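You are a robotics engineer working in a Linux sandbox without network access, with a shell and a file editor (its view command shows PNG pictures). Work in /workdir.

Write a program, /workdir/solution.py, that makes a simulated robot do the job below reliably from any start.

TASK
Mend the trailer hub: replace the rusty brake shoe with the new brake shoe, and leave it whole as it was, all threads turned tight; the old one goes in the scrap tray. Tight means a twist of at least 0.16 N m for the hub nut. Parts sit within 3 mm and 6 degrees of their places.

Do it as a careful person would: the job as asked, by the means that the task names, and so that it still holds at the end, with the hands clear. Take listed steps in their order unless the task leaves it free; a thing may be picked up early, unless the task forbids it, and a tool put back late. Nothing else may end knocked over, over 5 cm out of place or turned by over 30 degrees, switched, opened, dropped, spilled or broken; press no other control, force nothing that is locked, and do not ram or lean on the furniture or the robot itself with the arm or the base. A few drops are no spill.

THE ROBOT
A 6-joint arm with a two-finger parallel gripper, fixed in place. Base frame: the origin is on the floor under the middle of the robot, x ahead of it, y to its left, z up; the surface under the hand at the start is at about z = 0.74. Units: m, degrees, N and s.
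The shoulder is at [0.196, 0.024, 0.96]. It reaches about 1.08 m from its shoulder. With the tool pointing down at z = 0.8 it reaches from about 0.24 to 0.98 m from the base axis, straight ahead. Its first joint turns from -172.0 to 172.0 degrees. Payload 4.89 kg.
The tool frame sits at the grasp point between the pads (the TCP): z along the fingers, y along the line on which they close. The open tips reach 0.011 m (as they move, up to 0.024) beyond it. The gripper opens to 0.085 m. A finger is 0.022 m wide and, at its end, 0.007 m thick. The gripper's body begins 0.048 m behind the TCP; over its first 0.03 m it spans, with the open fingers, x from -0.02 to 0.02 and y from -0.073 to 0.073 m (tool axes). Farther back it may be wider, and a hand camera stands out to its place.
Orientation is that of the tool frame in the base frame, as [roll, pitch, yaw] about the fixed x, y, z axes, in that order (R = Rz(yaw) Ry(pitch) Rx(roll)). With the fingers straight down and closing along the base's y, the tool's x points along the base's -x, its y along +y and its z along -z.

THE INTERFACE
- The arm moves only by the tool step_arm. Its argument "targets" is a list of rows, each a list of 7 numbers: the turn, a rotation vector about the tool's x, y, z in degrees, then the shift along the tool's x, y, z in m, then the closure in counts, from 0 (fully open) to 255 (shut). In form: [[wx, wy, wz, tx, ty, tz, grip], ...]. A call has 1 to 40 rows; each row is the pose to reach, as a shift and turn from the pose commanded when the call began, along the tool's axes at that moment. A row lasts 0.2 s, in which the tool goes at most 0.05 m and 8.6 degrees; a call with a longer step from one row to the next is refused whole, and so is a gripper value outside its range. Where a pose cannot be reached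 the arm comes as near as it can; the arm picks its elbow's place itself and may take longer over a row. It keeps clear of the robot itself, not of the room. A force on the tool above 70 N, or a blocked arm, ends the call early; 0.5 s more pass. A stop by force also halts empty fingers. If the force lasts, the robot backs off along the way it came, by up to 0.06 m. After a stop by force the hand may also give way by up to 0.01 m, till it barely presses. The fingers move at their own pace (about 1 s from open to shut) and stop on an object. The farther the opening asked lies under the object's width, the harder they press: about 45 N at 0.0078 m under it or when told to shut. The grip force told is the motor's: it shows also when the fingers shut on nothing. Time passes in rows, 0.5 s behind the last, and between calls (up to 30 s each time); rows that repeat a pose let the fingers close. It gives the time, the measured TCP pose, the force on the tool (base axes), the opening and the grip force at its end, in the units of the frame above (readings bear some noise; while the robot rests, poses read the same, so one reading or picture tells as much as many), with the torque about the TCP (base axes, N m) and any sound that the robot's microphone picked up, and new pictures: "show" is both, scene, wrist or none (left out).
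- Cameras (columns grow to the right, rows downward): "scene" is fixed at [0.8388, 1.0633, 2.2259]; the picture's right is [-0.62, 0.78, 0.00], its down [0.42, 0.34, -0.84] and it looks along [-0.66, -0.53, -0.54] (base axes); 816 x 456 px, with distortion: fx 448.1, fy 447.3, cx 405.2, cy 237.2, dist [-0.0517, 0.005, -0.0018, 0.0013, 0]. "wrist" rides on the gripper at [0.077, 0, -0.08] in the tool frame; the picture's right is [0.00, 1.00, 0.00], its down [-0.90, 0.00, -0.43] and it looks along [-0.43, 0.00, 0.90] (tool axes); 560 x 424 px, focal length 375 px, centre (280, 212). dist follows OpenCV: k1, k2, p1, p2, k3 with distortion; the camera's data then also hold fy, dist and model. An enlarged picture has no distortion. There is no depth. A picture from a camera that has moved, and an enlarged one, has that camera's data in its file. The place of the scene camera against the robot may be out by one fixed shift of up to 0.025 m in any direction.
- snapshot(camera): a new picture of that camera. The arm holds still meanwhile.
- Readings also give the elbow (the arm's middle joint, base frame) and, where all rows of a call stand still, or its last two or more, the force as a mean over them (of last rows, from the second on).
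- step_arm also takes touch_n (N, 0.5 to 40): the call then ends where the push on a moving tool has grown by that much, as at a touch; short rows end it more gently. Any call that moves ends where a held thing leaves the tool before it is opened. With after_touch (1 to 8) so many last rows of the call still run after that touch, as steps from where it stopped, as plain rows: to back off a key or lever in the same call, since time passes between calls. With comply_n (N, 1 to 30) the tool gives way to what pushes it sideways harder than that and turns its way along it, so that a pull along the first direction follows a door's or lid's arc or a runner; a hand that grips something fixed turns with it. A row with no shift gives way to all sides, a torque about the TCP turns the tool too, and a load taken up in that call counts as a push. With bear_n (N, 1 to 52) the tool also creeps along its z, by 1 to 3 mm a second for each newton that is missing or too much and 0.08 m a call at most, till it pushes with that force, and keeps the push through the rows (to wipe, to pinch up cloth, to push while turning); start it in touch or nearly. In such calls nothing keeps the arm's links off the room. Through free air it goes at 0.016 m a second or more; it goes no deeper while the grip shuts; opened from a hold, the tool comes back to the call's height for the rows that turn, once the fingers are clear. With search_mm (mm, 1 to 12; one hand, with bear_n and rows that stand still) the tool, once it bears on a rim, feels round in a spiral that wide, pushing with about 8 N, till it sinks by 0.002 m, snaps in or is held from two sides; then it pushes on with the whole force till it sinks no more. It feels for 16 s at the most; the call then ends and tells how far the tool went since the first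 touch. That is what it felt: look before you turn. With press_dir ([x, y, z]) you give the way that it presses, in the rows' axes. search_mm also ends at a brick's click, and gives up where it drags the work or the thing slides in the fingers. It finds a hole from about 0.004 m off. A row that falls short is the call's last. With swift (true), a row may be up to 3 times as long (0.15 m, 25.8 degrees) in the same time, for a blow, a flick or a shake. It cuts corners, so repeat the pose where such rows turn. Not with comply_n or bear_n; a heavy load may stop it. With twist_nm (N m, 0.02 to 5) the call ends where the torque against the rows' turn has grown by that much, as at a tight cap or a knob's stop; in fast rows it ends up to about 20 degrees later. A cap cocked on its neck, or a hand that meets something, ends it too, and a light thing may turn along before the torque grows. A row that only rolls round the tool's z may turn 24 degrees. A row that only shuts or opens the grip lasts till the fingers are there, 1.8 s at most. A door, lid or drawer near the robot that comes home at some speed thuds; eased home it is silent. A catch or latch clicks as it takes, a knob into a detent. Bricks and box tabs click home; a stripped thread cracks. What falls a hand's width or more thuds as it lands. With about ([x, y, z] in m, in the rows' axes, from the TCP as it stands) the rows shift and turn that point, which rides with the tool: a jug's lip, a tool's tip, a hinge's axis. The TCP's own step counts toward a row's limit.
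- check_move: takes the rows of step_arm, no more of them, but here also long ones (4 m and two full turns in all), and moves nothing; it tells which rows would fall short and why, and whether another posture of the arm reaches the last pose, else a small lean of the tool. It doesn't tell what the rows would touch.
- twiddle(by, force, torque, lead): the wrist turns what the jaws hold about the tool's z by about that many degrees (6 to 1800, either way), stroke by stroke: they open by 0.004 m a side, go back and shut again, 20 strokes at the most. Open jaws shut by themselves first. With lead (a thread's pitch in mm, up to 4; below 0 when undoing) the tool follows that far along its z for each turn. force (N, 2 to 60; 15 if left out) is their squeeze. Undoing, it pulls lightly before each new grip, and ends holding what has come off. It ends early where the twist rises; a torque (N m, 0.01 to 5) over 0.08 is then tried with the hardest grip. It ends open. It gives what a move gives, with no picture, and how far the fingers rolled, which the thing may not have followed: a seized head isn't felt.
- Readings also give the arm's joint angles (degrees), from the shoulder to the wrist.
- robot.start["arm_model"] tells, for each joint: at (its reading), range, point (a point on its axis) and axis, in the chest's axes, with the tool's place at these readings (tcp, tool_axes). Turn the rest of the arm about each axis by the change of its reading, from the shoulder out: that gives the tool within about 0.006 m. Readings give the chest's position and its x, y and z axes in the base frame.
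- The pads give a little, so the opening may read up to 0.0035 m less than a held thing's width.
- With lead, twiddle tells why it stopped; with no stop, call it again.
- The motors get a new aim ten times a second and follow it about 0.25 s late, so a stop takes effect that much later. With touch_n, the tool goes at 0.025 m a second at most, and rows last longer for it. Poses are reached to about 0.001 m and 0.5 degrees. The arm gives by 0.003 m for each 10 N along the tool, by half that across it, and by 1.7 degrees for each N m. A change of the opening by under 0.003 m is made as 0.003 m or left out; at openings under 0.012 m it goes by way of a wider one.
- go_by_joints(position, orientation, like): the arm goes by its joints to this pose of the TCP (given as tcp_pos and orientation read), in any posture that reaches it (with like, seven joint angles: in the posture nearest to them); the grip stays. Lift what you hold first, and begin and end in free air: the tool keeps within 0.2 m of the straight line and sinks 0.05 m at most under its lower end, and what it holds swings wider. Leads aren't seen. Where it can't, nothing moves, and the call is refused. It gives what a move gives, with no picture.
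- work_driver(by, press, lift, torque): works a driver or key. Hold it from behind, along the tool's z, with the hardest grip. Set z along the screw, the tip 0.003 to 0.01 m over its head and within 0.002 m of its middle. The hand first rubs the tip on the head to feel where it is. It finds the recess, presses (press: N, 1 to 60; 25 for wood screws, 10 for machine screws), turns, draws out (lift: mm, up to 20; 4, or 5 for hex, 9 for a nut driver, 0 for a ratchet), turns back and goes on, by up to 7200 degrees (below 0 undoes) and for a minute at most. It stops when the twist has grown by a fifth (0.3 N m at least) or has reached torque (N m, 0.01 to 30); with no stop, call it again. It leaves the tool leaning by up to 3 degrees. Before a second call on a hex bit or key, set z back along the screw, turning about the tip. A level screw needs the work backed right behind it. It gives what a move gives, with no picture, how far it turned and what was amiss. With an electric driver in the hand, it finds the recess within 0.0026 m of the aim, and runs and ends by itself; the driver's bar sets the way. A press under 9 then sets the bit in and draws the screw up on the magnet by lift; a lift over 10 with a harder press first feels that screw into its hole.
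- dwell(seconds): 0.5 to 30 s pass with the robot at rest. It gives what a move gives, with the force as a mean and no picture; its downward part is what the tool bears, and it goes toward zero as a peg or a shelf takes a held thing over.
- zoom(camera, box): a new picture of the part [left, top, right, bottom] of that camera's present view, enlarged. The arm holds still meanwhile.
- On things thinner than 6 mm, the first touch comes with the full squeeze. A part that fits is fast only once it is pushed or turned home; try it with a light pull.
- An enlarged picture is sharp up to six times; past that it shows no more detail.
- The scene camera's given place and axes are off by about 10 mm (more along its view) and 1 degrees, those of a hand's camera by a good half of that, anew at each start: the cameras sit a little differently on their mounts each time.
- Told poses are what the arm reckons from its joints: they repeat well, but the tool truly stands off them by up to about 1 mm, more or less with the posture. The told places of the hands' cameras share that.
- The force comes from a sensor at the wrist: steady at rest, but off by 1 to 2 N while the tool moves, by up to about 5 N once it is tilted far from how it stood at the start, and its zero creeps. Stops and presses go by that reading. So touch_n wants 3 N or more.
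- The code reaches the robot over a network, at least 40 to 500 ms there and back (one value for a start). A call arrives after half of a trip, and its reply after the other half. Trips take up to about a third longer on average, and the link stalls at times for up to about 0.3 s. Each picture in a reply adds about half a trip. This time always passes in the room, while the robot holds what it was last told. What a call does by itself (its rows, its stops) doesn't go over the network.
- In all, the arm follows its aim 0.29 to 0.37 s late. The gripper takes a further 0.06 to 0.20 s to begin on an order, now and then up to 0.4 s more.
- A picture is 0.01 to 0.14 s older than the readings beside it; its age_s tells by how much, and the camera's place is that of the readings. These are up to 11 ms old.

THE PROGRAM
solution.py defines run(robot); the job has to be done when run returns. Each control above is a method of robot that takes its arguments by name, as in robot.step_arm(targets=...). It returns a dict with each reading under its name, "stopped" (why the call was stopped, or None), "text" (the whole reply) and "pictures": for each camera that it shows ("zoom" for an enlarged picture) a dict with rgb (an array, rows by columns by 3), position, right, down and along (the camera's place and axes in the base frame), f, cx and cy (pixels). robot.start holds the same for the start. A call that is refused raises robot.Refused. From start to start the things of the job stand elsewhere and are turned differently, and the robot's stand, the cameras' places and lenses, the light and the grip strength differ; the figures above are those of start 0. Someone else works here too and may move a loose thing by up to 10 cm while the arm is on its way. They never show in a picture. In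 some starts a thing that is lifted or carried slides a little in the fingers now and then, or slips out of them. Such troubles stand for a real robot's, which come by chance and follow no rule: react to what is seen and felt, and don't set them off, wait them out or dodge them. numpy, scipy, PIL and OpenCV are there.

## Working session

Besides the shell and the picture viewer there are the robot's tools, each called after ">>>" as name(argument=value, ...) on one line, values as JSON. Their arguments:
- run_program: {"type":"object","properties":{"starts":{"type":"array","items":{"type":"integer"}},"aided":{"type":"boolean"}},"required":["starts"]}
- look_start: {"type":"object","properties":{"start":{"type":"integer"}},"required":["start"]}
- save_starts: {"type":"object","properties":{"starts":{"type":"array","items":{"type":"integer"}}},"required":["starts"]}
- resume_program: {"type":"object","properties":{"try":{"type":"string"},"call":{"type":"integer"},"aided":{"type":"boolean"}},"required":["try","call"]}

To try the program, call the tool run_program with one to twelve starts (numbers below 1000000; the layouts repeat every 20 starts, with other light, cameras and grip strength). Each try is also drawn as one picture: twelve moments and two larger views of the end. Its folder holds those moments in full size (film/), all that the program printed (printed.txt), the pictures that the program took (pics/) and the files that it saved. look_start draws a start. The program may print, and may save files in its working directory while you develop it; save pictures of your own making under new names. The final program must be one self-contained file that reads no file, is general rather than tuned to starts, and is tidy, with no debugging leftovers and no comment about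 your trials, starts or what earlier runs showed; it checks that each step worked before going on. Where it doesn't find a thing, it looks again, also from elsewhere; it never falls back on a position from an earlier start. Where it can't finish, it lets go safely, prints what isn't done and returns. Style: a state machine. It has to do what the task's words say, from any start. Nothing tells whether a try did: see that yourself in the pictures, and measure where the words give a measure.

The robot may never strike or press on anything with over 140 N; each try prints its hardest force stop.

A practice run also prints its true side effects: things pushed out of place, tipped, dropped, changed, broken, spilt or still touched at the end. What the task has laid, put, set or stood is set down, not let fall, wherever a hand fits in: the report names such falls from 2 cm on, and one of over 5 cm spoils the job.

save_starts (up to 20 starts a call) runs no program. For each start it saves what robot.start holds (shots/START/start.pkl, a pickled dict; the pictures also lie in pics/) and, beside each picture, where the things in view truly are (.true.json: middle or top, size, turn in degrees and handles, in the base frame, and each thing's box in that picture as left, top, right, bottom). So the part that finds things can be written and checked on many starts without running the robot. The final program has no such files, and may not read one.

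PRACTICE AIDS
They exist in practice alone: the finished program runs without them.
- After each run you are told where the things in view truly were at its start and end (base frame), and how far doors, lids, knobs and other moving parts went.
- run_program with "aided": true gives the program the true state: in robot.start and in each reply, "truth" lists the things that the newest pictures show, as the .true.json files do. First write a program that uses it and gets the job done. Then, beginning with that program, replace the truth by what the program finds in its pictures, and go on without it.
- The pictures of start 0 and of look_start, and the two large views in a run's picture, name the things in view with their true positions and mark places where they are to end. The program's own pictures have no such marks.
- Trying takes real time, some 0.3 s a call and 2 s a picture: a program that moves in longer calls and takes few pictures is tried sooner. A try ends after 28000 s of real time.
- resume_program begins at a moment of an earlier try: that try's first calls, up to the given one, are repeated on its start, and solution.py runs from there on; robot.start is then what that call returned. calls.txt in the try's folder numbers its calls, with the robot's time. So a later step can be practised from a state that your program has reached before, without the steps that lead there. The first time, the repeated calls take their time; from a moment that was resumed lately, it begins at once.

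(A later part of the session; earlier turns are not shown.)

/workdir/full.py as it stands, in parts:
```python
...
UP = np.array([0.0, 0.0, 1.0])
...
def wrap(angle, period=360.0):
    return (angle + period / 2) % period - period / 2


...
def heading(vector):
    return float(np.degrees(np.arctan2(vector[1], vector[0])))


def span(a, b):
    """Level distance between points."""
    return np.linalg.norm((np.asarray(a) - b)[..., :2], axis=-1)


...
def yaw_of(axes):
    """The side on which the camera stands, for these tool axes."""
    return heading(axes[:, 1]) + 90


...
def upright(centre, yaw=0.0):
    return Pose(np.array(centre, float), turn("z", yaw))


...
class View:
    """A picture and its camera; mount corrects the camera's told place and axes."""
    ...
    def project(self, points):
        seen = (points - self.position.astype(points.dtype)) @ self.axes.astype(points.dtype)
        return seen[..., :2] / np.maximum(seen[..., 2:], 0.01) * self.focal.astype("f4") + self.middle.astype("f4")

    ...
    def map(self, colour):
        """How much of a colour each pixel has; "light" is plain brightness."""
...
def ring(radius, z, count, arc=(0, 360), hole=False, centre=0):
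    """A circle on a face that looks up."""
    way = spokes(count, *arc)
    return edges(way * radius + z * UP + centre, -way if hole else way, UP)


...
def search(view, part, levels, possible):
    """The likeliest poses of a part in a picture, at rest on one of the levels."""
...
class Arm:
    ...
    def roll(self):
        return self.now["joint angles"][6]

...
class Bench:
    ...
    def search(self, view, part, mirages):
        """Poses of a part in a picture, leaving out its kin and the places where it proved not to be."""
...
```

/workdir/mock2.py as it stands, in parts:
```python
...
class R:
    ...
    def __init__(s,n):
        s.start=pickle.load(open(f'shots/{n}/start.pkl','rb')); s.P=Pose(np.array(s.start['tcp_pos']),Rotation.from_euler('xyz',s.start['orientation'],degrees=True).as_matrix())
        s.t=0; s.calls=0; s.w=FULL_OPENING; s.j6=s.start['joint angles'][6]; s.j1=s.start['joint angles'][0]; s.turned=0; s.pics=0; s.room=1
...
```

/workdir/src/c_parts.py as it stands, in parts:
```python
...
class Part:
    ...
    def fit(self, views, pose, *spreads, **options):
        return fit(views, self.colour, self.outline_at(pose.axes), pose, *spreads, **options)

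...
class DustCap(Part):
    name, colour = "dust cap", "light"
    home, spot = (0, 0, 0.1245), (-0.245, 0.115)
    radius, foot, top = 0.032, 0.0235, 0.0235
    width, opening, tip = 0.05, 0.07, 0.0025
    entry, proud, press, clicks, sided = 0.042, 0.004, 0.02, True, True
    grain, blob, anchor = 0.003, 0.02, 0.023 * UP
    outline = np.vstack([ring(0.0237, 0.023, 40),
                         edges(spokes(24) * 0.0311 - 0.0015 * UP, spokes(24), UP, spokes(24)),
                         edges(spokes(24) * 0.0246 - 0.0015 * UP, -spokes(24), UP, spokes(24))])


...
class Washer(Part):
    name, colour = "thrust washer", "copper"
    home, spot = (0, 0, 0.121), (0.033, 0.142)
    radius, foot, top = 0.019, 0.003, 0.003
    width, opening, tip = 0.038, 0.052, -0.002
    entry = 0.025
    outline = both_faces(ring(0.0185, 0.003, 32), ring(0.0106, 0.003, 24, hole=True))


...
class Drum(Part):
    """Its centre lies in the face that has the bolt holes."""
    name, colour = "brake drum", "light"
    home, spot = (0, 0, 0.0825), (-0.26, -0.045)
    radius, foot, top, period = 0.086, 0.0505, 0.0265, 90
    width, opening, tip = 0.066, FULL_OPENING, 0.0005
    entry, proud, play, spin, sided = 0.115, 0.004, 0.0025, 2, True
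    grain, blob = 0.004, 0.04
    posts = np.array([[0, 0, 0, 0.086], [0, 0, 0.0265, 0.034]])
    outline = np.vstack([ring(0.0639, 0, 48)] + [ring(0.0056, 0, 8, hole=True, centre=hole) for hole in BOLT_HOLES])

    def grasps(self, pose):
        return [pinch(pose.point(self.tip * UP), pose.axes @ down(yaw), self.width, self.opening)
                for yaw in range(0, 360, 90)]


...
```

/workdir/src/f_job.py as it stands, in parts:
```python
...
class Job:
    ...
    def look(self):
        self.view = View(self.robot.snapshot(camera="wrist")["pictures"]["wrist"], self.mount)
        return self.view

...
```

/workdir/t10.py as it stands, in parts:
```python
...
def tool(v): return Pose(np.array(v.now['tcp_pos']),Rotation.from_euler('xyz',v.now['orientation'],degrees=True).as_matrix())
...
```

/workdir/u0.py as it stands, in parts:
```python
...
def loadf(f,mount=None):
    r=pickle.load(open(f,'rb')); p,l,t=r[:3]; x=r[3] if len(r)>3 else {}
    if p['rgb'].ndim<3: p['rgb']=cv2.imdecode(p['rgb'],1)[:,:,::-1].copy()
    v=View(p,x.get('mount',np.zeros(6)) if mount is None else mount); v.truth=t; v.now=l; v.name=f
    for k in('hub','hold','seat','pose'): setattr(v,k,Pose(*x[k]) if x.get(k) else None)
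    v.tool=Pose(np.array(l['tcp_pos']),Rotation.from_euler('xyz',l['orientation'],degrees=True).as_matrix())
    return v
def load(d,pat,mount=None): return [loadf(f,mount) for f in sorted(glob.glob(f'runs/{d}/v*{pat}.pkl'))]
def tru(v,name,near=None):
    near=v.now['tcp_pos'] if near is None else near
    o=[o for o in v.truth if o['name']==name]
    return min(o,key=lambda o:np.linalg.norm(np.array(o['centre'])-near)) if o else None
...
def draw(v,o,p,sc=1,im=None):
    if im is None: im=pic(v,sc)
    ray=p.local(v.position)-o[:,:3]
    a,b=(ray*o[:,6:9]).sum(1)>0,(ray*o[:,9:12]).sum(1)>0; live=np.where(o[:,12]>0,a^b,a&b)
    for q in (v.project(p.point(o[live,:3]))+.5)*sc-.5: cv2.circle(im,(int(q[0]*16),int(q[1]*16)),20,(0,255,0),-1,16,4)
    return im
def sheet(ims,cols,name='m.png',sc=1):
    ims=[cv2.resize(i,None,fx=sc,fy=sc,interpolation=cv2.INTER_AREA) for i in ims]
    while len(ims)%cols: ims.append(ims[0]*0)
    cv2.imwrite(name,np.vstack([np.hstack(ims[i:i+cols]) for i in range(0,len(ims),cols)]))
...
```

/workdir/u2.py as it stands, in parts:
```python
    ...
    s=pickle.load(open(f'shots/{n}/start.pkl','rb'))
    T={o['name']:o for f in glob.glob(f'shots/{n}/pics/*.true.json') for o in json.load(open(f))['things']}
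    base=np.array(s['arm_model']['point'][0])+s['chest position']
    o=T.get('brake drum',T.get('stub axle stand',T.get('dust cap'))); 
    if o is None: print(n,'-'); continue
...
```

```bash
cd /workdir; cat > w1.py <<'E'
from u0 import *
ims=[]
for n in list(range(20))+list(range(100,140)):
    s=pickle.load(open(f'shots/{n}/start.pkl','rb'))
    T={o['name']:o for f in glob.glob(f'shots/{n}/pics/*.true.json') for o in json.load(open(f))['things']}
    o=T.get('brake drum',T.get('stub axle stand',T.get('dust cap',None)))
    H=np.array(o['centre']) if o else np.zeros(3); b=np.array([.06,0,0]); p=np.array(s['tcp_pos'])
    sc=s['pictures']['scene']
    print(n,p.round(2),'r %.2f az %4.0f'%(span(p,b),heading(p-b)),'hub r %.2f az %4.0f'%(span(H,b),heading(H-b)),'d %.2f'%span(p,H),'cam',np.round(sc['position'],2),np.round(s['orientation'][2]),s['joint angles'][0])
    if n>=100 and n<120: ims.append(sc['rgb'][:,:,::-1].copy())
sheet(ims,4,sc=.6)
print({k:v for k,v in sc.items() if k!='rgb'})
E
python w1.py
```

```text
0 [ 0.29 -0.53  1.11] r 0.58 az  -66 hub r 0.70 az  -73 d 0.14 cam [0.84 1.06 2.23] 180.0 -79.8
1 [ 0.52 -0.17  1.11] r 0.49 az  -20 hub r 0.67 az  -25 d 0.19 cam [-0.12  1.46  1.96] 180.0 -35.8
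2 [0.5  0.14 1.13] r 0.46 az   18 hub r 0.71 az  -17 d 0.42 cam [0.92 1.14 1.68] -180.0 0.6
3 [ 0.4  -0.51  1.11] r 0.61 az  -57 hub r 0.76 az  -28 d 0.37 cam [1.1  1.11 2.19] -180.0 -69.3
4 [ 0.56 -0.03  1.08] r 0.50 az   -3 hub r 0.69 az  -21 d 0.26 cam [0.84 1.04 1.96] -180.0 -18.4
5 [ 0.44 -0.41  1.07] r 0.56 az  -47 hub r 0.60 az  -28 d 0.20 cam [-0.56  1.38  2.21] -180.0 -61.3
6 [ 0.59 -0.1   1.13] r 0.54 az  -11 hub r 0.71 az  -17 d 0.19 cam [0.51 1.14 2.31] -180.0 -25.4
7 [ 0.23 -0.42  1.09] r 0.45 az  -68 hub r 0.70 az  -30 d 0.44 cam [-0.2   1.48  1.69] -180.0 -85.8
8 [0.43 0.12 1.18] r 0.39 az   18 hub r 0.80 az  -21 d 0.55 cam [0.9  1.11 1.81] 180.0 -2.1
9 [ 0.43 -0.32  1.11] r 0.49 az  -41 hub r 0.73 az  -23 d 0.31 cam [0.12 1.52 1.61] -180.0 -56.6
10 [ 0.56 -0.2   1.15] r 0.54 az  -21 hub r 0.78 az  -24 d 0.24 cam [-0.01  1.5   1.71] -180.0 -35.9
11 [ 0.49 -0.28  1.16] r 0.51 az  -33 hub r 0.65 az  -71 d 0.40 cam [0.87 1.24 2.02] 180.0 -48.4
12 [ 0.34 -0.32  1.15] r 0.43 az  -49 hub r 0.67 az  -25 d 0.32 cam [0.25 1.15 2.32] -180.0 -66.9
13 [ 0.53 -0.17  1.1 ] r 0.50 az  -20 hub r 0.80 az  -32 d 0.33 cam [-0.29  1.37  1.88] -180.0 -35.9
14 [0.52 0.05 1.12] r 0.46 az    7 hub r 0.74 az  -35 d 0.50 cam [-0.51  1.69  2.06] -180.0 -10.2
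15 [ 0.48 -0.12  1.08] r 0.44 az  -16 hub r 0.83 az  -25 d 0.40 cam [-0.01  1.46  1.76] -180.0 -33.4
16 [ 0.55 -0.11  1.13] r 0.51 az  -12 hub r 0.59 az   17 d 0.29 cam [-0.18  1.06  2.2 ] 180.0 -27.8
17 [ 0.11 -0.42  1.09] r 0.42 az  -84 hub r 0.79 az  -78 d 0.37 cam [0.89 1.2  1.58] 180.0 -102.0
18 [0.46 0.16 1.16] r 0.43 az   22 hub r 0.76 az  -28 d 0.58 cam [-0.14  1.47  1.75] 180.0 3.5
19 [ 0.28 -0.39  1.1 ] r 0.44 az  -61 hub r 0.76 az  -28 d 0.46 cam [0.83 0.94 2.  ] -180.0 -78.2
100 [-0.19 -0.75  1.1 ] r 0.79 az -108 hub r 0.70 az  -73 d 0.47 cam [1.24 0.18 2.06] -180.0 -118.2
101 [ 0.56 -0.05  1.09] r 0.50 az   -5 hub r 0.67 az  -25 d 0.26 cam [-0.23  1.44  2.05] -180.0 -21.0
102 [ 0.54 -0.15  1.18] r 0.50 az  -17 hub r 0.71 az  -17 d 0.20 cam [0.63 1.07 2.28] -180.0 -32.3
103 [ 0.49 -0.38  1.13] r 0.57 az  -41 hub r 0.76 az  -28 d 0.25 cam [0.56 0.99 2.27] 180.0 -55.0
104 [ 0.47 -0.33  1.08] r 0.53 az  -39 hub r 0.69 az  -21 d 0.24 cam [-0.33  1.36  2.31] -180.0 -53.4
105 [ 0.22 -0.44  1.12] r 0.47 az  -70 hub r 0.60 az  -28 d 0.41 cam [0.43 1.08 2.22] -180.0 -87.1
106 [0.52 0.21 1.11] r 0.51 az   24 hub r 0.71 az  -17 d 0.47 cam [0.63 1.05 2.31] 180.0 8.6
107 [0.52 0.19 1.11] r 0.50 az   23 hub r 0.70 az  -30 d 0.56 cam [-0.33  1.5   1.67] -180.0 6.9
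108 [0.43 0.21 1.11] r 0.43 az   30 hub r 0.80 az  -21 d 0.62 cam [0.98 1.07 1.75] -180.0 11.7
109 [ 0.46 -0.28  1.12] r 0.49 az  -35 hub r 0.73 az  -23 d 0.27 cam [-0.32  1.57  1.71] -180.0 -50.5
110 [0.46 0.11 1.12] r 0.42 az   15 hub r 0.78 az  -24 d 0.53 cam [0.87 0.95 2.06] 180.0 -3.6
111 [ 0.35 -0.52  1.12] r 0.60 az  -61 hub r 0.65 az  -71 d 0.13 cam [0.75 1.41 1.96] 180.0 -73.6
112 [ 0.48 -0.3   1.16] r 0.52 az  -35 hub r 0.67 az  -25 d 0.18 cam [1.14 1.13 2.07] -180.0 -50.3
113 [ 0.52 -0.24  1.07] r 0.52 az  -28 hub r 0.80 az  -32 d 0.28 cam [-0.07  1.35  1.87] 180.0 -42.8
114 [ 0.39 -0.22  1.16] r 0.40 az  -34 hub r 0.74 az  -35 d 0.34 cam [0.21 1.06 2.28] -180.0 -53.5
115 [ 0.42 -0.46  1.09] r 0.59 az  -52 hub r 0.83 az  -25 d 0.40 cam [0.12 1.46 1.63] 180.0 -65.1
116 [0.5  0.16 1.09] r 0.47 az   20 hub r 0.59 az   17 d 0.12 cam [-1.27  0.61  2.23] 180.0 3.9
117 [ 0.04 -0.47  1.18] r 0.47 az  -92 hub r 0.79 az  -78 d 0.35 cam [ 1.52 -0.08  2.18] -180.0 -108.3
118 [ 0.26 -0.49  1.12] r 0.53 az  -68 hub r 0.76 az  -28 d 0.49 cam [0.64 0.9  2.32] -180.0 -82.5
119 [ 0.28 -0.5   1.1 ] r 0.55 az  -67 hub r 0.76 az  -28 d 0.48 cam [-0.16  1.49  1.69] -180.0 -80.7
120 [ 0.2  -0.52  1.11] r 0.54 az  -75 hub r 0.70 az  -73 d 0.16 cam [0.94 1.28 1.62] 180.0 -89.2
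121 [0.59 0.03 1.11] r 0.53 az    3 hub r 0.67 az  -25 d 0.32 cam [-0.21  1.54  1.74] -180.0 -12.0
122 [ 0.45 -0.34  1.14] r 0.52 az  -41 hub r 0.71 az  -17 d 0.31 cam [-0.08  1.52  2.  ] -180.0 -55.8
123 [0.51 0.18 1.15] r 0.48 az   22 hub r 0.76 az  -28 d 0.58 cam [1.16 1.26 1.7 ] 180.0 5.5
124 [ 0.29 -0.39  1.13] r 0.46 az  -59 hub r 0.69 az  -21 d 0.43 cam [0.23 1.29 2.21] 180.0 -76.3
125 [ 0.22 -0.43  1.14] r 0.46 az  -70 hub r 0.60 az  -28 d 0.40 cam [0.44 1.06 2.24] -180.0 -86.7
126 [ 0.36 -0.31  1.12] r 0.43 az  -47 hub r 0.71 az  -17 d 0.39 cam [1.59 1.44 2.04] -180.0 -64.5
127 [ 0.18 -0.43  1.09] r 0.45 az  -74 hub r 0.70 az  -30 d 0.49 cam [-0.42  1.53  1.55] -180.0 -91.8
128 [0.45 0.19 1.08] r 0.43 az   26 hub r 0.80 az  -21 d 0.59 cam [0.83 1.14 1.86] -180.0 7.5
129 [ 0.52 -0.28  1.11] r 0.54 az  -32 hub r 0.73 az  -23 d 0.22 cam [0.81 1.11 1.87] 180.0 -46.1
130 [ 0.41 -0.22  1.08] r 0.41 az  -31 hub r 0.78 az  -24 d 0.37 cam [0.01 1.81 1.9 ] 180.0 -50.1
131 [ 0.05 -0.56  1.1 ] r 0.56 az  -91 hub r 0.65 az  -71 d 0.23 cam [1.35 1.79 2.24] 180.0 -104.7
132 [ 0.4  -0.29  1.16] r 0.44 az  -40 hub r 0.67 az  -25 d 0.27 cam [1.48 1.52 1.68] -180.0 -58.1
133 [ 0.56 -0.04  1.18] r 0.50 az   -4 hub r 0.80 az  -32 d 0.42 cam [-0.38  1.67  2.09] -180.0 -20.0
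134 [ 0.45 -0.41  1.09] r 0.57 az  -47 hub r 0.74 az  -35 d 0.21 cam [0.7  0.89 2.07] 180.0 -60.2
135 [ 0.31 -0.47  1.1 ] r 0.54 az  -62 hub r 0.83 az  -25 d 0.51 cam [-0.02  1.5   1.55] -180.0 -76.3
136 [0.27 0.46 1.09] r 0.51 az   66 hub r 0.59 az   17 d 0.46 cam [-1.13  0.85  2.02] -180.0 50.3
137 [ 0.27 -0.5   1.15] r 0.55 az  -67 hub r 0.79 az  -78 d 0.27 cam [ 1.21 -0.03  2.01] -180.0 -81.6
138 [ 0.56 -0.03  1.1 ] r 0.50 az   -3 hub r 0.76 az  -28 d 0.37 cam [0.72 0.91 2.22] -180.0 -18.8
139 [ 0.55 -0.12  1.14] r 0.50 az  -14 hub r 0.76 az  -28 d 0.30 cam [0.74 0.98 2.07] -180.0 -29.5
{'position': array([0.7356, 0.9835, 2.0728]), 'right': array([-0.885 ,  0.4655,  0.    ]), 'down': array([ 0.2603,  0.4949, -0.829 ]), 'along': array([-0.3859, -0.7337, -0.5592]), 'f': 366.8, 'cx': 405.2, 'cy': 237.2, 'fy': 366.1, 'dist': array([-0.0517,  0.005 , -0.0018,  0.0013,  0.    ]), 'model': 'radial', 'age_s': 0.044}
```

View /workdir/m.png

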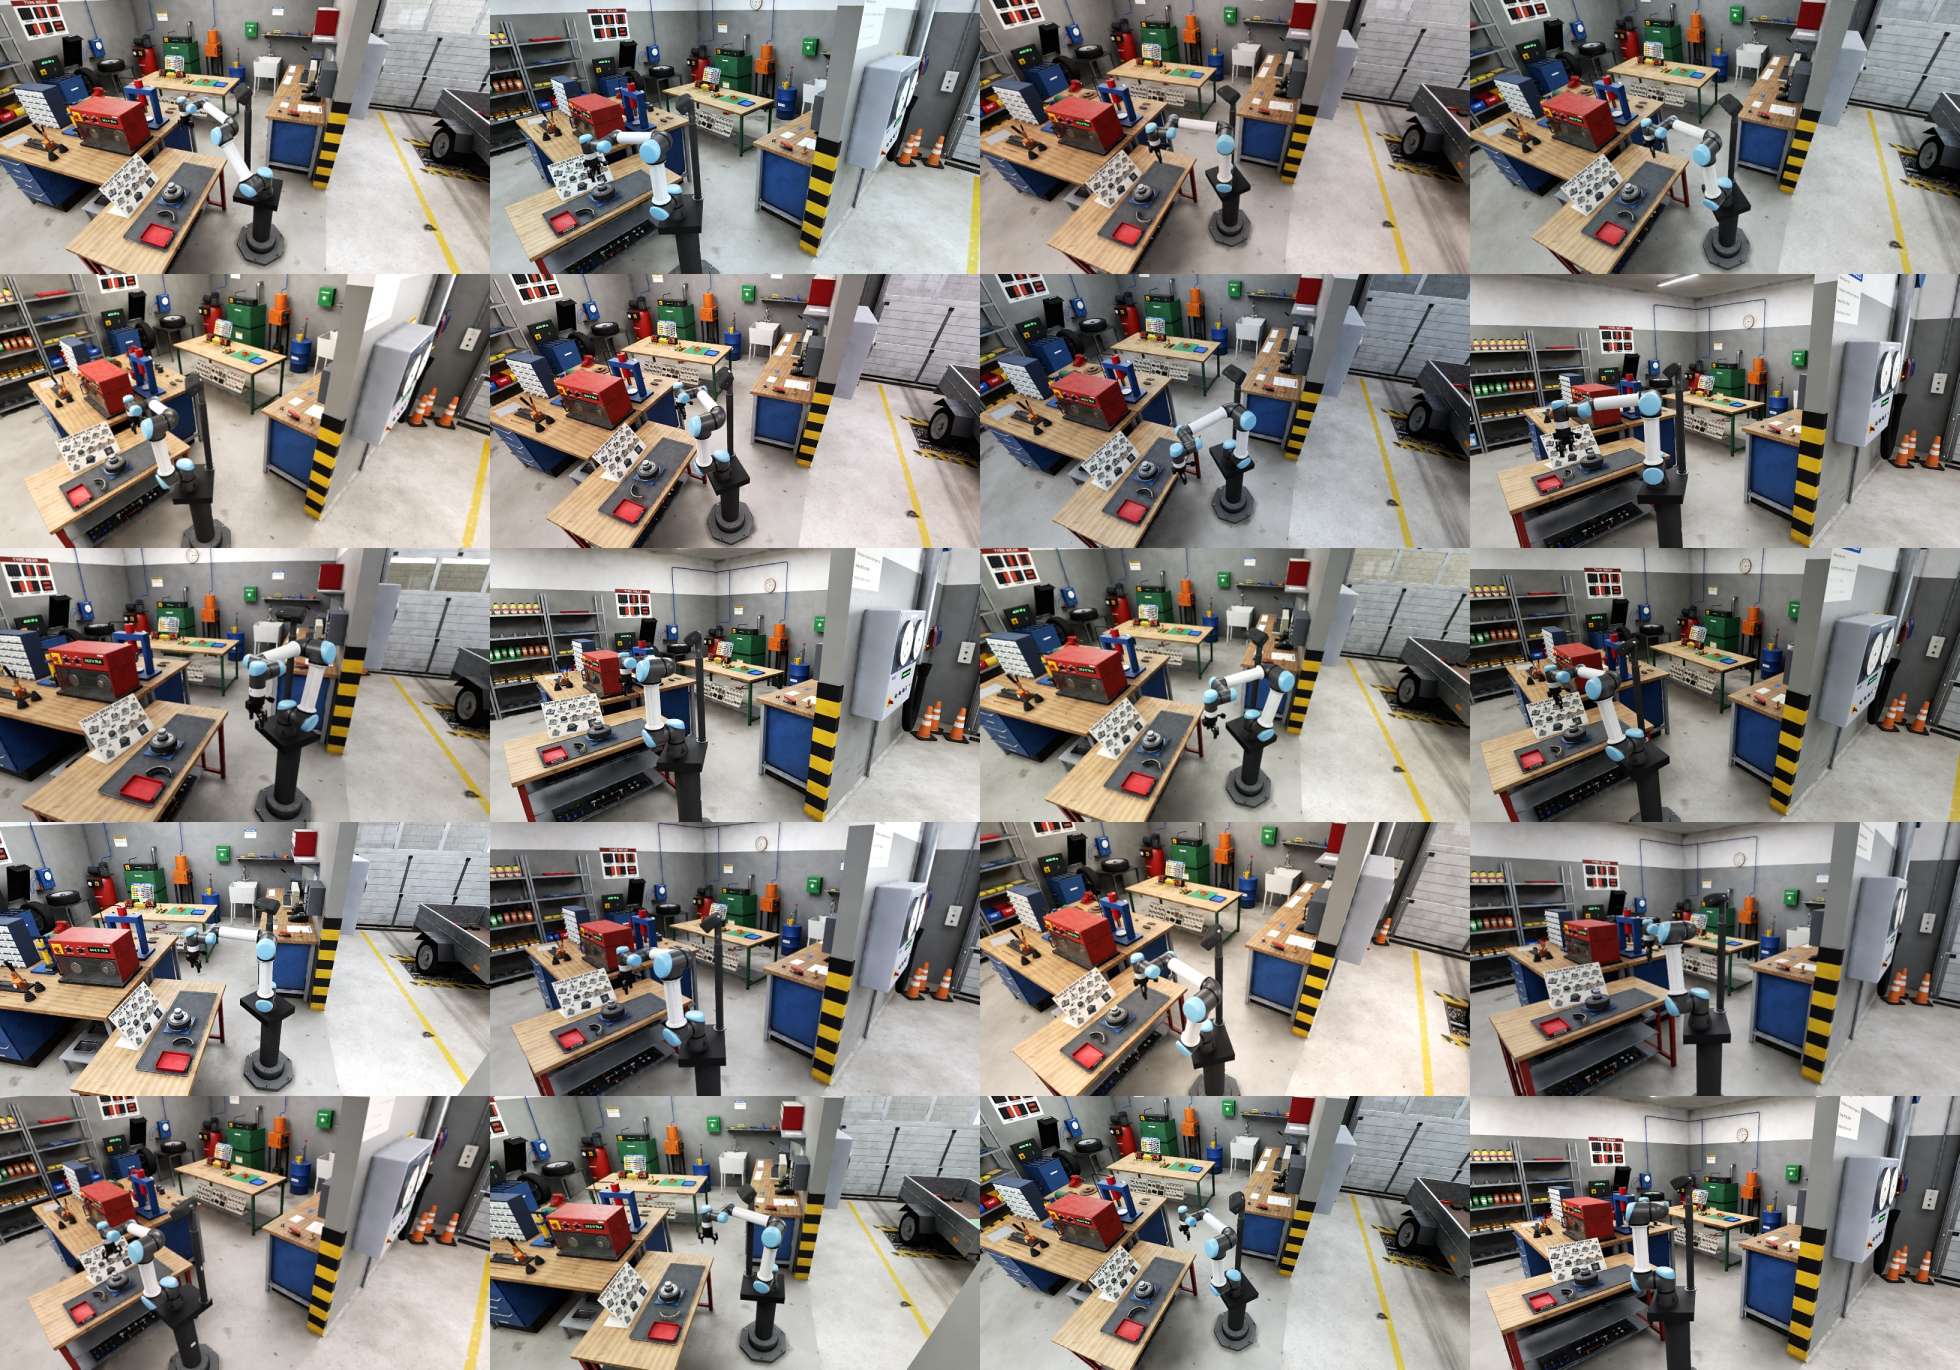

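```bash
cd /workdir; cat > w2.py <<'E'
from u0 import *
d=Drum(); ims=[]
for run in('032_start105','032_start115','032_start108'):
  for v in load(run,'FIND_HUB_'):
    o=tru(v,'brake drum')
    if not o: continue
    c=np.array(o['centre'])+.012*UP; px=v.project(c)
    best=max((d.fit([v],upright(c,o['yaw']+k),.004,.003,4,2) for k in(0,45)),key=lambda p:p.score)
    t=time.time(); R=search(v,d,[.745+.032],lambda p,l:span(p,v.position)<.8)
    print(v.name[5:22],'px',px.round(0),'dist %.2f'%np.linalg.norm(c-v.position),'elev %.0f'%np.degrees(np.arctan2(v.position[2]-c[2],span(c,v.position))),'true-fit %.2f/%.2f'%(best.match,best.score),'search',[(round(float(span(r.centre,c)),3),round(float(r.match),2),round(float(r.score),2)) for r in R[:1]+R[4:5]],'%.1fs'%(time.time()-t))
    if 0<px[0]<560 and 0<px[1]<424: ims.append(draw(v,d.outline,best))
sheet(ims[:12],4,sc=.85)
E
python w2.py
```

```text
032_start105/v000 px [391. 386.] dist 0.61 elev 38 true-fit 0.55/0.31 search [(0.32, 0.6, 0.19), (0.321, 0.55, 0.18)] 1.3s
032_start105/v001 px [763.   4.] dist 0.55 elev 40 true-fit 0.00/0.00 search [(0.329, 0.53, 0.16), (0.56, 0.34, 0.15)] 1.1s
032_start105/v002 px [456. 273.] dist 0.60 elev 36 true-fit 0.80/0.44 search [(0.414, 0.54, 0.2), (0.072, 0.45, 0.18)] 1.1s
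032_start105/v003 px [205. 303.] dist 0.61 elev 35 true-fit 0.85/0.44 search [(0.217, 0.54, 0.2), (0.252, 0.44, 0.16)] 1.0s
032_start105/v004 px [ 1048. -1293.] dist 0.49 elev 47 true-fit 0.00/0.00 search [(0.979, 0.39, 0.15), (0.698, 0.26, 0.12)] 1.1s
032_start105/v005 px [ -432. -1715.] dist 0.48 elev 48 true-fit 0.00/0.00 search [(0.734, 0.29, 0.15), (0.485, 0.23, 0.11)] 1.1s
032_start105/v006 px [660. -20.] dist 0.63 elev 49 true-fit 0.00/0.00 search [(0.413, 0.47, 0.16), (0.41, 0.46, 0.14)] 1.1s
032_start105/v007 px [ 690. -739.] dist 0.58 elev 55 true-fit 0.00/0.00 search [(0.833, 0.26, 0.12), (0.826, 0.23, 0.11)] 1.1s
032_start105/v008 px [ -68. -914.] dist 0.57 elev 56 true-fit 0.00/0.00 search [(0.817, 0.17, 0.13), (0.77, 0.21, 0.12)] 1.2s
032_start115/v000 px [361. 406.] dist 0.59 elev 36 true-fit 0.41/0.18 search [(0.278, 0.38, 0.15), (0.28, 0.34, 0.15)] 0.9s
032_start115/v001 px [620. 190.] dist 0.55 elev 36 true-fit 0.17/0.12 search [(0.446, 0.6, 0.24), (0.425, 0.46, 0.18)] 0.9s
032_start115/v002 px [339. 318.] dist 0.59 elev 33 true-fit 0.53/0.19 search [(0.39, 0.57, 0.22), (0.261, 0.49, 0.2)] 0.9s
032_start115/v003 px [ 78. 275.] dist 0.57 elev 34 true-fit 0.47/0.16 search [(0.108, 0.49, 0.18), (0.111, 0.45, 0.16)] 0.9s
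032_start115/v004 px [1022. -462.] dist 0.48 elev 42 true-fit 0.00/0.00 search [(0.685, 0.16, 0.08), (0.704, 0.2, 0.08)] 0.9s
032_start115/v005 px [  380. -2982.] dist 0.44 elev 47 true-fit 0.00/0.00 search [(0.81, 0.33, 0.17), (0.753, 0.33, 0.14)] 1.1s
032_start115/v006 px [559. 135.] dist 0.63 elev 45 true-fit 0.34/0.18 search [(0.414, 0.56, 0.23), (0.31, 0.45, 0.17)] 1.1s
032_start115/v007 px [331. 256.] dist 0.66 elev 42 true-fit 0.49/0.20 search [(0.373, 0.56, 0.21), (0.445, 0.53, 0.19)] 1.0s
032_start115/v008 px [110. 217.] dist 0.65 elev 43 true-fit 0.46/0.18 search [(0.561, 0.2, 0.14), (0.553, 0.17, 0.12)] 1.1s
032_start115/v009 px [ 765. -337.] dist 0.57 elev 51 true-fit 0.00/0.00 search [(1.003, 0.44, 0.16), (1.006, 0.41, 0.15)] 1.0s
032_start115/v010 px [  317. -1178.] dist 0.54 elev 56 true-fit 0.00/0.00 search [(0.949, 0.26, 0.15), (0.597, 0.29, 0.13)] 1.1s
032_start108/v000 px [-73. 388.] dist 0.77 elev 29 true-fit 0.00/0.00 search [(0.264, 0.42, 0.15), (0.266, 0.34, 0.11)] 1.1s
032_start108/v001 px [-336.  121.] dist 0.73 elev 28 true-fit 0.00/0.00 search [(0.439, 0.39, 0.18), (0.462, 0.35, 0.13)] 0.9s
032_start108/v002 px [-5709. -7011.] dist 0.65 elev 32 true-fit 0.00/0.00 search [(1.268, 0.39, 0.14), (1.168, 0.19, 0.13)] 1.0s
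032_start108/v003 px [  5542. -22796.] dist 0.63 elev 33 true-fit 0.00/0.00 search [(1.145, 0.24, 0.14), (1.021, 0.26, 0.12)] 0.9s
032_start108/v004 px [120. 358.] dist 0.79 elev 26 true-fit 0.39/0.16 search [(0.124, 0.42, 0.17), (0.484, 0.33, 0.15)] 1.1s
032_start108/v005 px [435. 358.] dist 0.79 elev 26 true-fit 0.42/0.15 search [(0.173, 0.34, 0.19), (0.638, 0.23, 0.13)] 1.1s
032_start108/v006 px [-217.   72.] dist 0.79 elev 36 true-fit 0.00/0.00 search [(0.467, 0.34, 0.13), (0.468, 0.24, 0.11)] 1.2s
032_start108/v007 px [-1060. -1667.] dist 0.72 elev 40 true-fit 0.00/0.00 search [(1.318, 0.2, 0.13), (1.327, 0.26, 0.11)] 1.0s
032_start108/v008 px [  2527. -10863.] dist 0.71 elev 41 true-fit 0.00/0.00 search [(1.127, 0.28, 0.13), (0.728, 0.25, 0.11)] 1.1s
032_start108/v009 px [139. 303.] dist 0.85 elev 33 true-fit 0.88/0.39 search [(0.131, 0.46, 0.15), (0.484, 0.33, 0.12)] 1.1s
032_start108/v010 px [415. 303.] dist 0.85 elev 33 true-fit 0.91/0.37 search [(0.148, 0.55, 0.18), (0.642, 0.2, 0.13)] 1.1s
```

View /workdir/m.png

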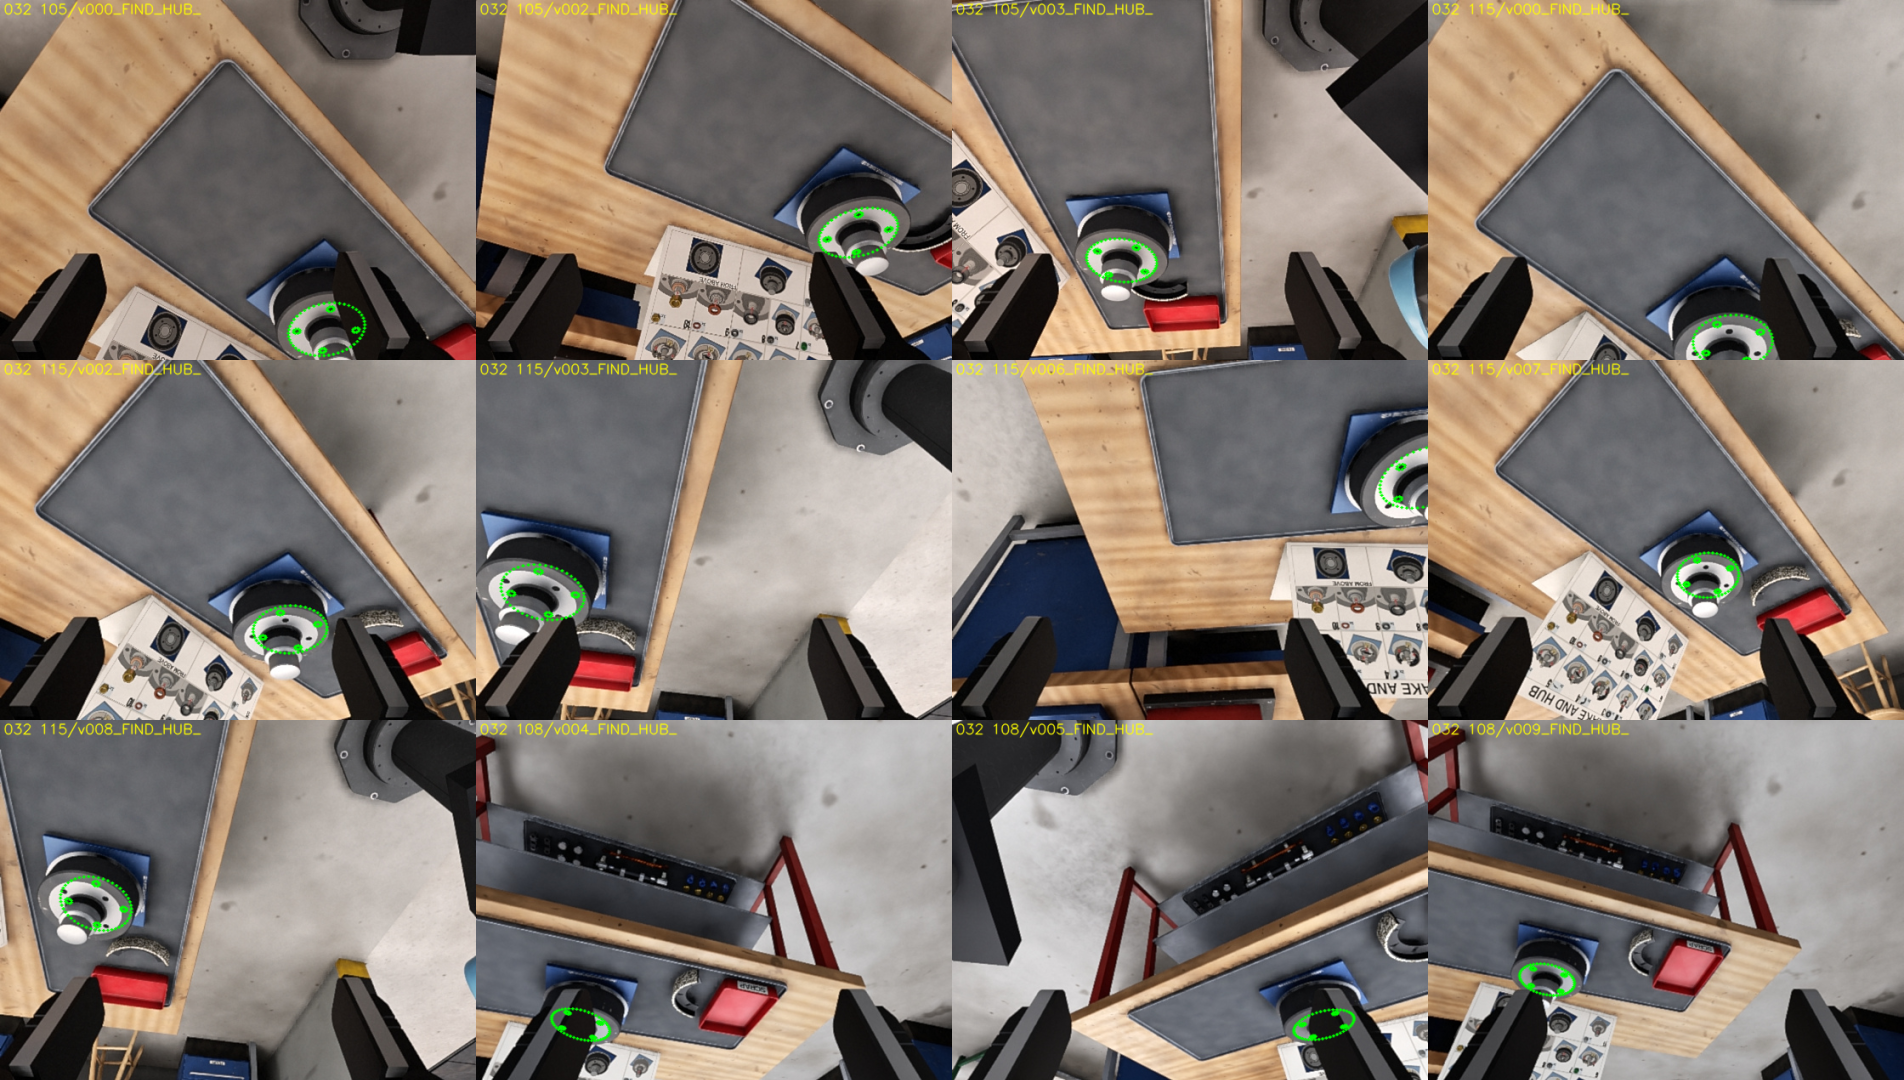

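```bash
cd /workdir; cat > w3.py <<'E'
from u0 import *
class Hub(Part):
    colour="light"; foot=Drum.home[2]; radius=0.086
    grain,blob,anchor=0.004,0.015,0.065*UP
    outline=np.vstack([ring(0.0639,0,48),ring(0.0237,0.065,24)])
h=Hub(); V=[]
for run in('032_start105','032_start115','032_start108','032_start100'): V+=load(run,'FIND_HUB_')
for n in range(100,140):
    s=pickle.load(open(f'shots/{n}/start.pkl','rb')); v=View(s['pictures']['wrist']); v.name=f'shot/{n}            '
    v.truth=[o for f in glob.glob(f'shots/{n}/pics/*.true.json') for o in json.load(open(f))['things']]; v.now=s; V.append(v)
base=np.array([.06,0,0])
for v in V:
    o=tru(v,'brake drum'); c=np.array(o['centre'])+.012*UP if o else np.zeros(3); px=v.project(c)
    t=time.time(); R=search(v,h,[.745],lambda p,l:abs(span(p,base)-.7)<.3)
    vis=30<px[0]<530 and 30<px[1]<390
    far=[r for r in R if span(r.centre,c)>.04]
    print(v.name[5:22],'VIS' if vis else '   ',px.round(0),[(round(float(span(r.centre,c)),3),round(float(r.match),2),round(float(r.score),2)) for r in R[:1]+far[:1]],'%.1fs'%(time.time()-t))
E
python w3.py; python - <<'E'
import os; os.chdir('/workdir')
from u0 import *
for v in load('032_start117','SURVEY_')+load('032_start117','07[0-3]*'): print(v.name,v.now['joint angles'],round(wrap(yaw_of(v.tool.axes)-v.hub.yaw)))
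print(pickle.load(open('shots/117/start.pkl','rb'))['arm_model']['range'])
E
```

```text
032_start105/v000 VIS [391. 386.] [(0.364, 0.42, 0.16), (0.364, 0.42, 0.16)] 0.3s
032_start105/v001     [763.   4.] [(0.516, 0.22, 0.12), (0.516, 0.22, 0.12)] 0.3s
032_start105/v002 VIS [456. 273.] [(0.011, 0.86, 0.47)] 0.2s
032_start105/v003 VIS [205. 303.] [(0.011, 0.89, 0.48), (0.091, 0.42, 0.16)] 0.2s
032_start105/v004     [ 1048. -1293.] [(0.694, 0.21, 0.11), (0.694, 0.21, 0.11)] 0.2s
032_start105/v005     [ -432. -1715.] [(0.865, 0.29, 0.13), (0.865, 0.29, 0.13)] 0.2s
032_start105/v006     [660. -20.] [(0.412, 0.5, 0.17), (0.412, 0.5, 0.17)] 0.2s
032_start105/v007     [ 690. -739.] [(0.518, 0.18, 0.12), (0.518, 0.18, 0.12)] 0.2s
032_start105/v008     [ -68. -914.] [(1.26, 0.44, 0.18), (1.26, 0.44, 0.18)] 0.2s
032_start115/v000     [361. 406.] [(0.289, 0.29, 0.12), (0.289, 0.29, 0.12)] 0.3s
032_start115/v001     [620. 190.] [(0.216, 0.56, 0.21), (0.216, 0.56, 0.21)] 0.3s
032_start115/v002 VIS [339. 318.] [(0.017, 0.88, 0.45), (0.092, 0.53, 0.18)] 0.3s
032_start115/v003 VIS [ 78. 275.] [(0.015, 0.76, 0.41), (0.092, 0.33, 0.15)] 0.2s
032_start115/v004     [1022. -462.] [(0.796, 0.38, 0.16), (0.796, 0.38, 0.16)] 0.2s
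032_start115/v005     [  380. -2982.] [(0.975, 0.4, 0.15), (0.975, 0.4, 0.15)] 0.2s
032_start115/v006     [559. 135.] [(0.182, 0.51, 0.2), (0.182, 0.51, 0.2)] 0.2s
032_start115/v007 VIS [331. 256.] [(0.019, 0.9, 0.53), (0.291, 0.5, 0.21)] 0.2s
032_start115/v008 VIS [110. 217.] [(0.015, 0.9, 0.53), (0.087, 0.44, 0.18)] 0.2s
032_start115/v009     [ 765. -337.] [(0.965, 0.35, 0.14), (0.965, 0.35, 0.14)] 0.2s
032_start115/v010     [  317. -1178.] [(1.171, 0.44, 0.19), (1.171, 0.44, 0.19)] 0.2s
032_start108/v000     [-73. 388.] [(0.401, 0.42, 0.17), (0.401, 0.42, 0.17)] 0.2s
032_start108/v001     [-336.  121.] [(0.415, 0.43, 0.16), (0.415, 0.43, 0.16)] 0.3s
032_start108/v002     [-5709. -7011.] [(1.102, 0.21, 0.14), (1.102, 0.21, 0.14)] 0.2s
032_start108/v003     [  5542. -22796.] [(1.121, 0.28, 0.14), (1.121, 0.28, 0.14)] 0.2s
032_start108/v004 VIS [120. 358.] [(0.474, 0.32, 0.16), (0.474, 0.32, 0.16)] 0.2s
032_start108/v005 VIS [435. 358.] [(0.102, 0.36, 0.17), (0.102, 0.36, 0.17)] 0.2s
032_start108/v006     [-217.   72.] [(0.36, 0.46, 0.17), (0.36, 0.46, 0.17)] 0.3s
032_start108/v007     [-1060. -1667.] [(1.332, 0.25, 0.14), (1.332, 0.25, 0.14)] 0.2s
032_start108/v008     [  2527. -10863.] [(1.225, 0.36, 0.17), (1.225, 0.36, 0.17)] 0.2s
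032_start108/v009 VIS [139. 303.] [(0.169, 0.46, 0.19), (0.169, 0.46, 0.19)] 0.2s
032_start108/v010 VIS [415. 303.] [(0.138, 0.54, 0.22), (0.138, 0.54, 0.22)] 0.2s
032_start100/v000     [336. 442.] [(0.253, 0.33, 0.14), (0.253, 0.33, 0.14)] 0.3s
100                 [336. 442.] [(0.253, 0.33, 0.13), (0.253, 0.33, 0.13)] 0.3s
101             VIS [ 54. 228.] [(0.006, 0.82, 0.43), (0.288, 0.33, 0.12)] 0.3s
102             VIS [230. 255.] [(0.007, 0.88, 0.54)] 0.2s
103             VIS [299. 310.] [(0.001, 0.92, 0.58), (0.05, 0.36, 0.14)] 0.2s
104             VIS [354. 326.] [(0.008, 0.9, 0.55), (0.227, 0.33, 0.18)] 0.2s
105             VIS [391. 386.] [(0.093, 0.44, 0.16), (0.093, 0.44, 0.16)] 0.2s
106                 [-69. 302.] [(0.387, 0.38, 0.14), (0.387, 0.38, 0.14)] 0.2s
107                 [-202.  251.] [(0.361, 0.35, 0.12), (0.361, 0.35, 0.12)] 0.2s
108                 [-73. 389.] [(0.403, 0.43, 0.18), (0.403, 0.43, 0.18)] 0.3s
109             VIS [277. 329.] [(0.003, 0.9, 0.53)] 0.3s
110                 [-42. 353.] [(0.401, 0.47, 0.16), (0.401, 0.47, 0.16)] 0.2s
111                 [171.  24.] [(0.002, 0.56, 0.35)] 0.3s
112             VIS [291. 255.] [(0.001, 0.88, 0.48), (0.231, 0.36, 0.15)] 0.2s
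113             VIS [117. 326.] [(0.213, 0.46, 0.21), (0.213, 0.46, 0.21)] 0.2s
114             VIS [133. 314.] [(0.324, 0.44, 0.16), (0.324, 0.44, 0.16)] 0.2s
115                 [361. 406.] [(0.296, 0.29, 0.12), (0.296, 0.29, 0.12)] 0.2s
116             VIS [285. 235.] [(0.006, 0.9, 0.49)] 0.2s
117             VIS [ 53. 245.] [(0.002, 0.92, 0.6), (0.059, 0.32, 0.14)] 0.2s
118                 [367. 435.] [(0.347, 0.35, 0.16), (0.347, 0.35, 0.16)] 0.3s
119                 [380. 438.] [(0.332, 0.32, 0.12), (0.332, 0.32, 0.12)] 0.2s
120             VIS [136. 189.] [(0.004, 0.88, 0.5)] 0.3s
121                 [-15. 197.] [(0.305, 0.43, 0.13), (0.305, 0.43, 0.13)] 0.2s
122             VIS [374. 323.] [(0.004, 0.79, 0.47), (0.052, 0.58, 0.25)] 0.2s
123                 [-124.  288.] [(0.405, 0.46, 0.16), (0.405, 0.46, 0.16)] 0.2s
124                 [378. 397.] [(0.096, 0.43, 0.16), (0.096, 0.43, 0.16)] 0.2s
125             VIS [383. 373.] [(0.005, 0.74, 0.43), (0.04, 0.56, 0.21)] 0.2s
126                 [352. 391.] [(0.384, 0.28, 0.13), (0.384, 0.28, 0.13)] 0.2s
127                 [333. 453.] [(0.219, 0.29, 0.12), (0.219, 0.29, 0.12)] 0.2s
128                 [-82. 403.] [(0.387, 0.42, 0.17), (0.387, 0.42, 0.17)] 0.2s
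129             VIS [278. 304.] [(0.009, 0.92, 0.55), (0.106, 0.36, 0.12)] 0.3s
130                 [201. 406.] [(0.124, 0.36, 0.14), (0.124, 0.36, 0.14)] 0.3s
131             VIS [228. 305.] [(0.011, 0.9, 0.55), (0.17, 0.38, 0.15)] 0.2s
132             VIS [282. 311.] [(0.006, 0.92, 0.46), (0.111, 0.4, 0.15)] 0.2s
133                 [-10. 244.] [(0.183, 0.35, 0.17), (0.183, 0.35, 0.17)] 0.3s
134             VIS [270. 313.] [(0.009, 0.9, 0.54), (0.052, 0.44, 0.17)] 0.2s
135                 [360. 453.] [(0.494, 0.21, 0.1), (0.494, 0.21, 0.1)] 0.3s
136                 [ 57. 394.] [(0.218, 0.43, 0.22), (0.218, 0.43, 0.22)] 0.2s
137                 [13. 64.] [(0.094, 0.36, 0.16), (0.094, 0.36, 0.16)] 0.2s
138                 [ -8. 280.] [(0.102, 0.38, 0.16), (0.102, 0.38, 0.16)] 0.3s
139             VIS [ 93. 270.] [(0.009, 0.72, 0.4)] 0.2s
runs/032_start117/v020_SURVEY_.pkl [-88.0, 44.0, 0.0, 59.8, 103.5, 90.3, 91.8] 0
runs/032_start117/v021_SURVEY_.pkl [-88.0, 43.5, 0.0, 59.2, 102.6, 90.2, 91.7] 0
runs/032_start117/v022_SURVEY_.pkl [-88.1, 43.4, 0.0, 59.3, 102.7, 89.8, -88.2] 180
runs/032_start117/v070_LOCATE_thrust-washer.pkl [-75.6, 34.4, 0.0, 84.3, 118.8, 90.0, 14.5] 90
runs/032_start117/v071_LOCATE_thrust-washer.pkl [-75.0, 28.6, 0.0, 87.2, 115.9, 90.0, 15.1] 90
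runs/032_start117/v072_LOCATE_thrust-washer.pkl [-78.0, 30.5, 0.0, 84.4, 114.9, 90.1, -78.3] -180
runs/032_start117/v073_LOCATE_thrust-washer.pkl [-73.8, 35.0, 0.0, 68.4, 103.4, 90.3, 16.2] 90
[[-170.0, 170.0], [-95.0, 112.0], [0.0, 0.0], [2.0, 164.0], [-66.0, 273.0], [-170.0, 170.0], [-175.0, 175.0]]
```

```bash
cd /workdir; cat > w4.py <<'E'
from u0 import *
w=Washer(); ims=[]
for run in('032_start117','032_start116'):
  for v in load(run,'thrust-washer'):
    o=tru(v,'thrust washer')
    if not o: continue
    p=upright(o['centre']); px=v.project(p.centre).astype(int)
    if not(50<px[0]<510 and 50<px[1]<374): continue
    f=w.fit([v],p,.0005); r=int(.03*375/np.linalg.norm(p.centre-v.position))
    a=draw(v,w.outline,p,4); b=cv2.resize(cv2.cvtColor(np.clip(v.map('copper')*600,0,255).astype('u1'),cv2.COLOR_GRAY2BGR),None,fx=4,fy=4)
    cut=lambda im:cv2.resize(cv2.getRectSubPix(im,(8*r,8*r),(float(px[0]*4),float(px[1]*4))),(240,240))
    im=np.vstack([cut(a),cut(b)]); cv2.putText(im,f'{v.name[15:27]} {f.match:.2f} y{wrap(yaw_of(v.tool.axes)-v.hub.yaw):.0f}',(2,14),0,.45,(0,255,255),1,16); ims.append(im)
print(len(ims)); sheet(ims[:12]+ims[-4:],8)
E
python w4.py
```

```text
38
```

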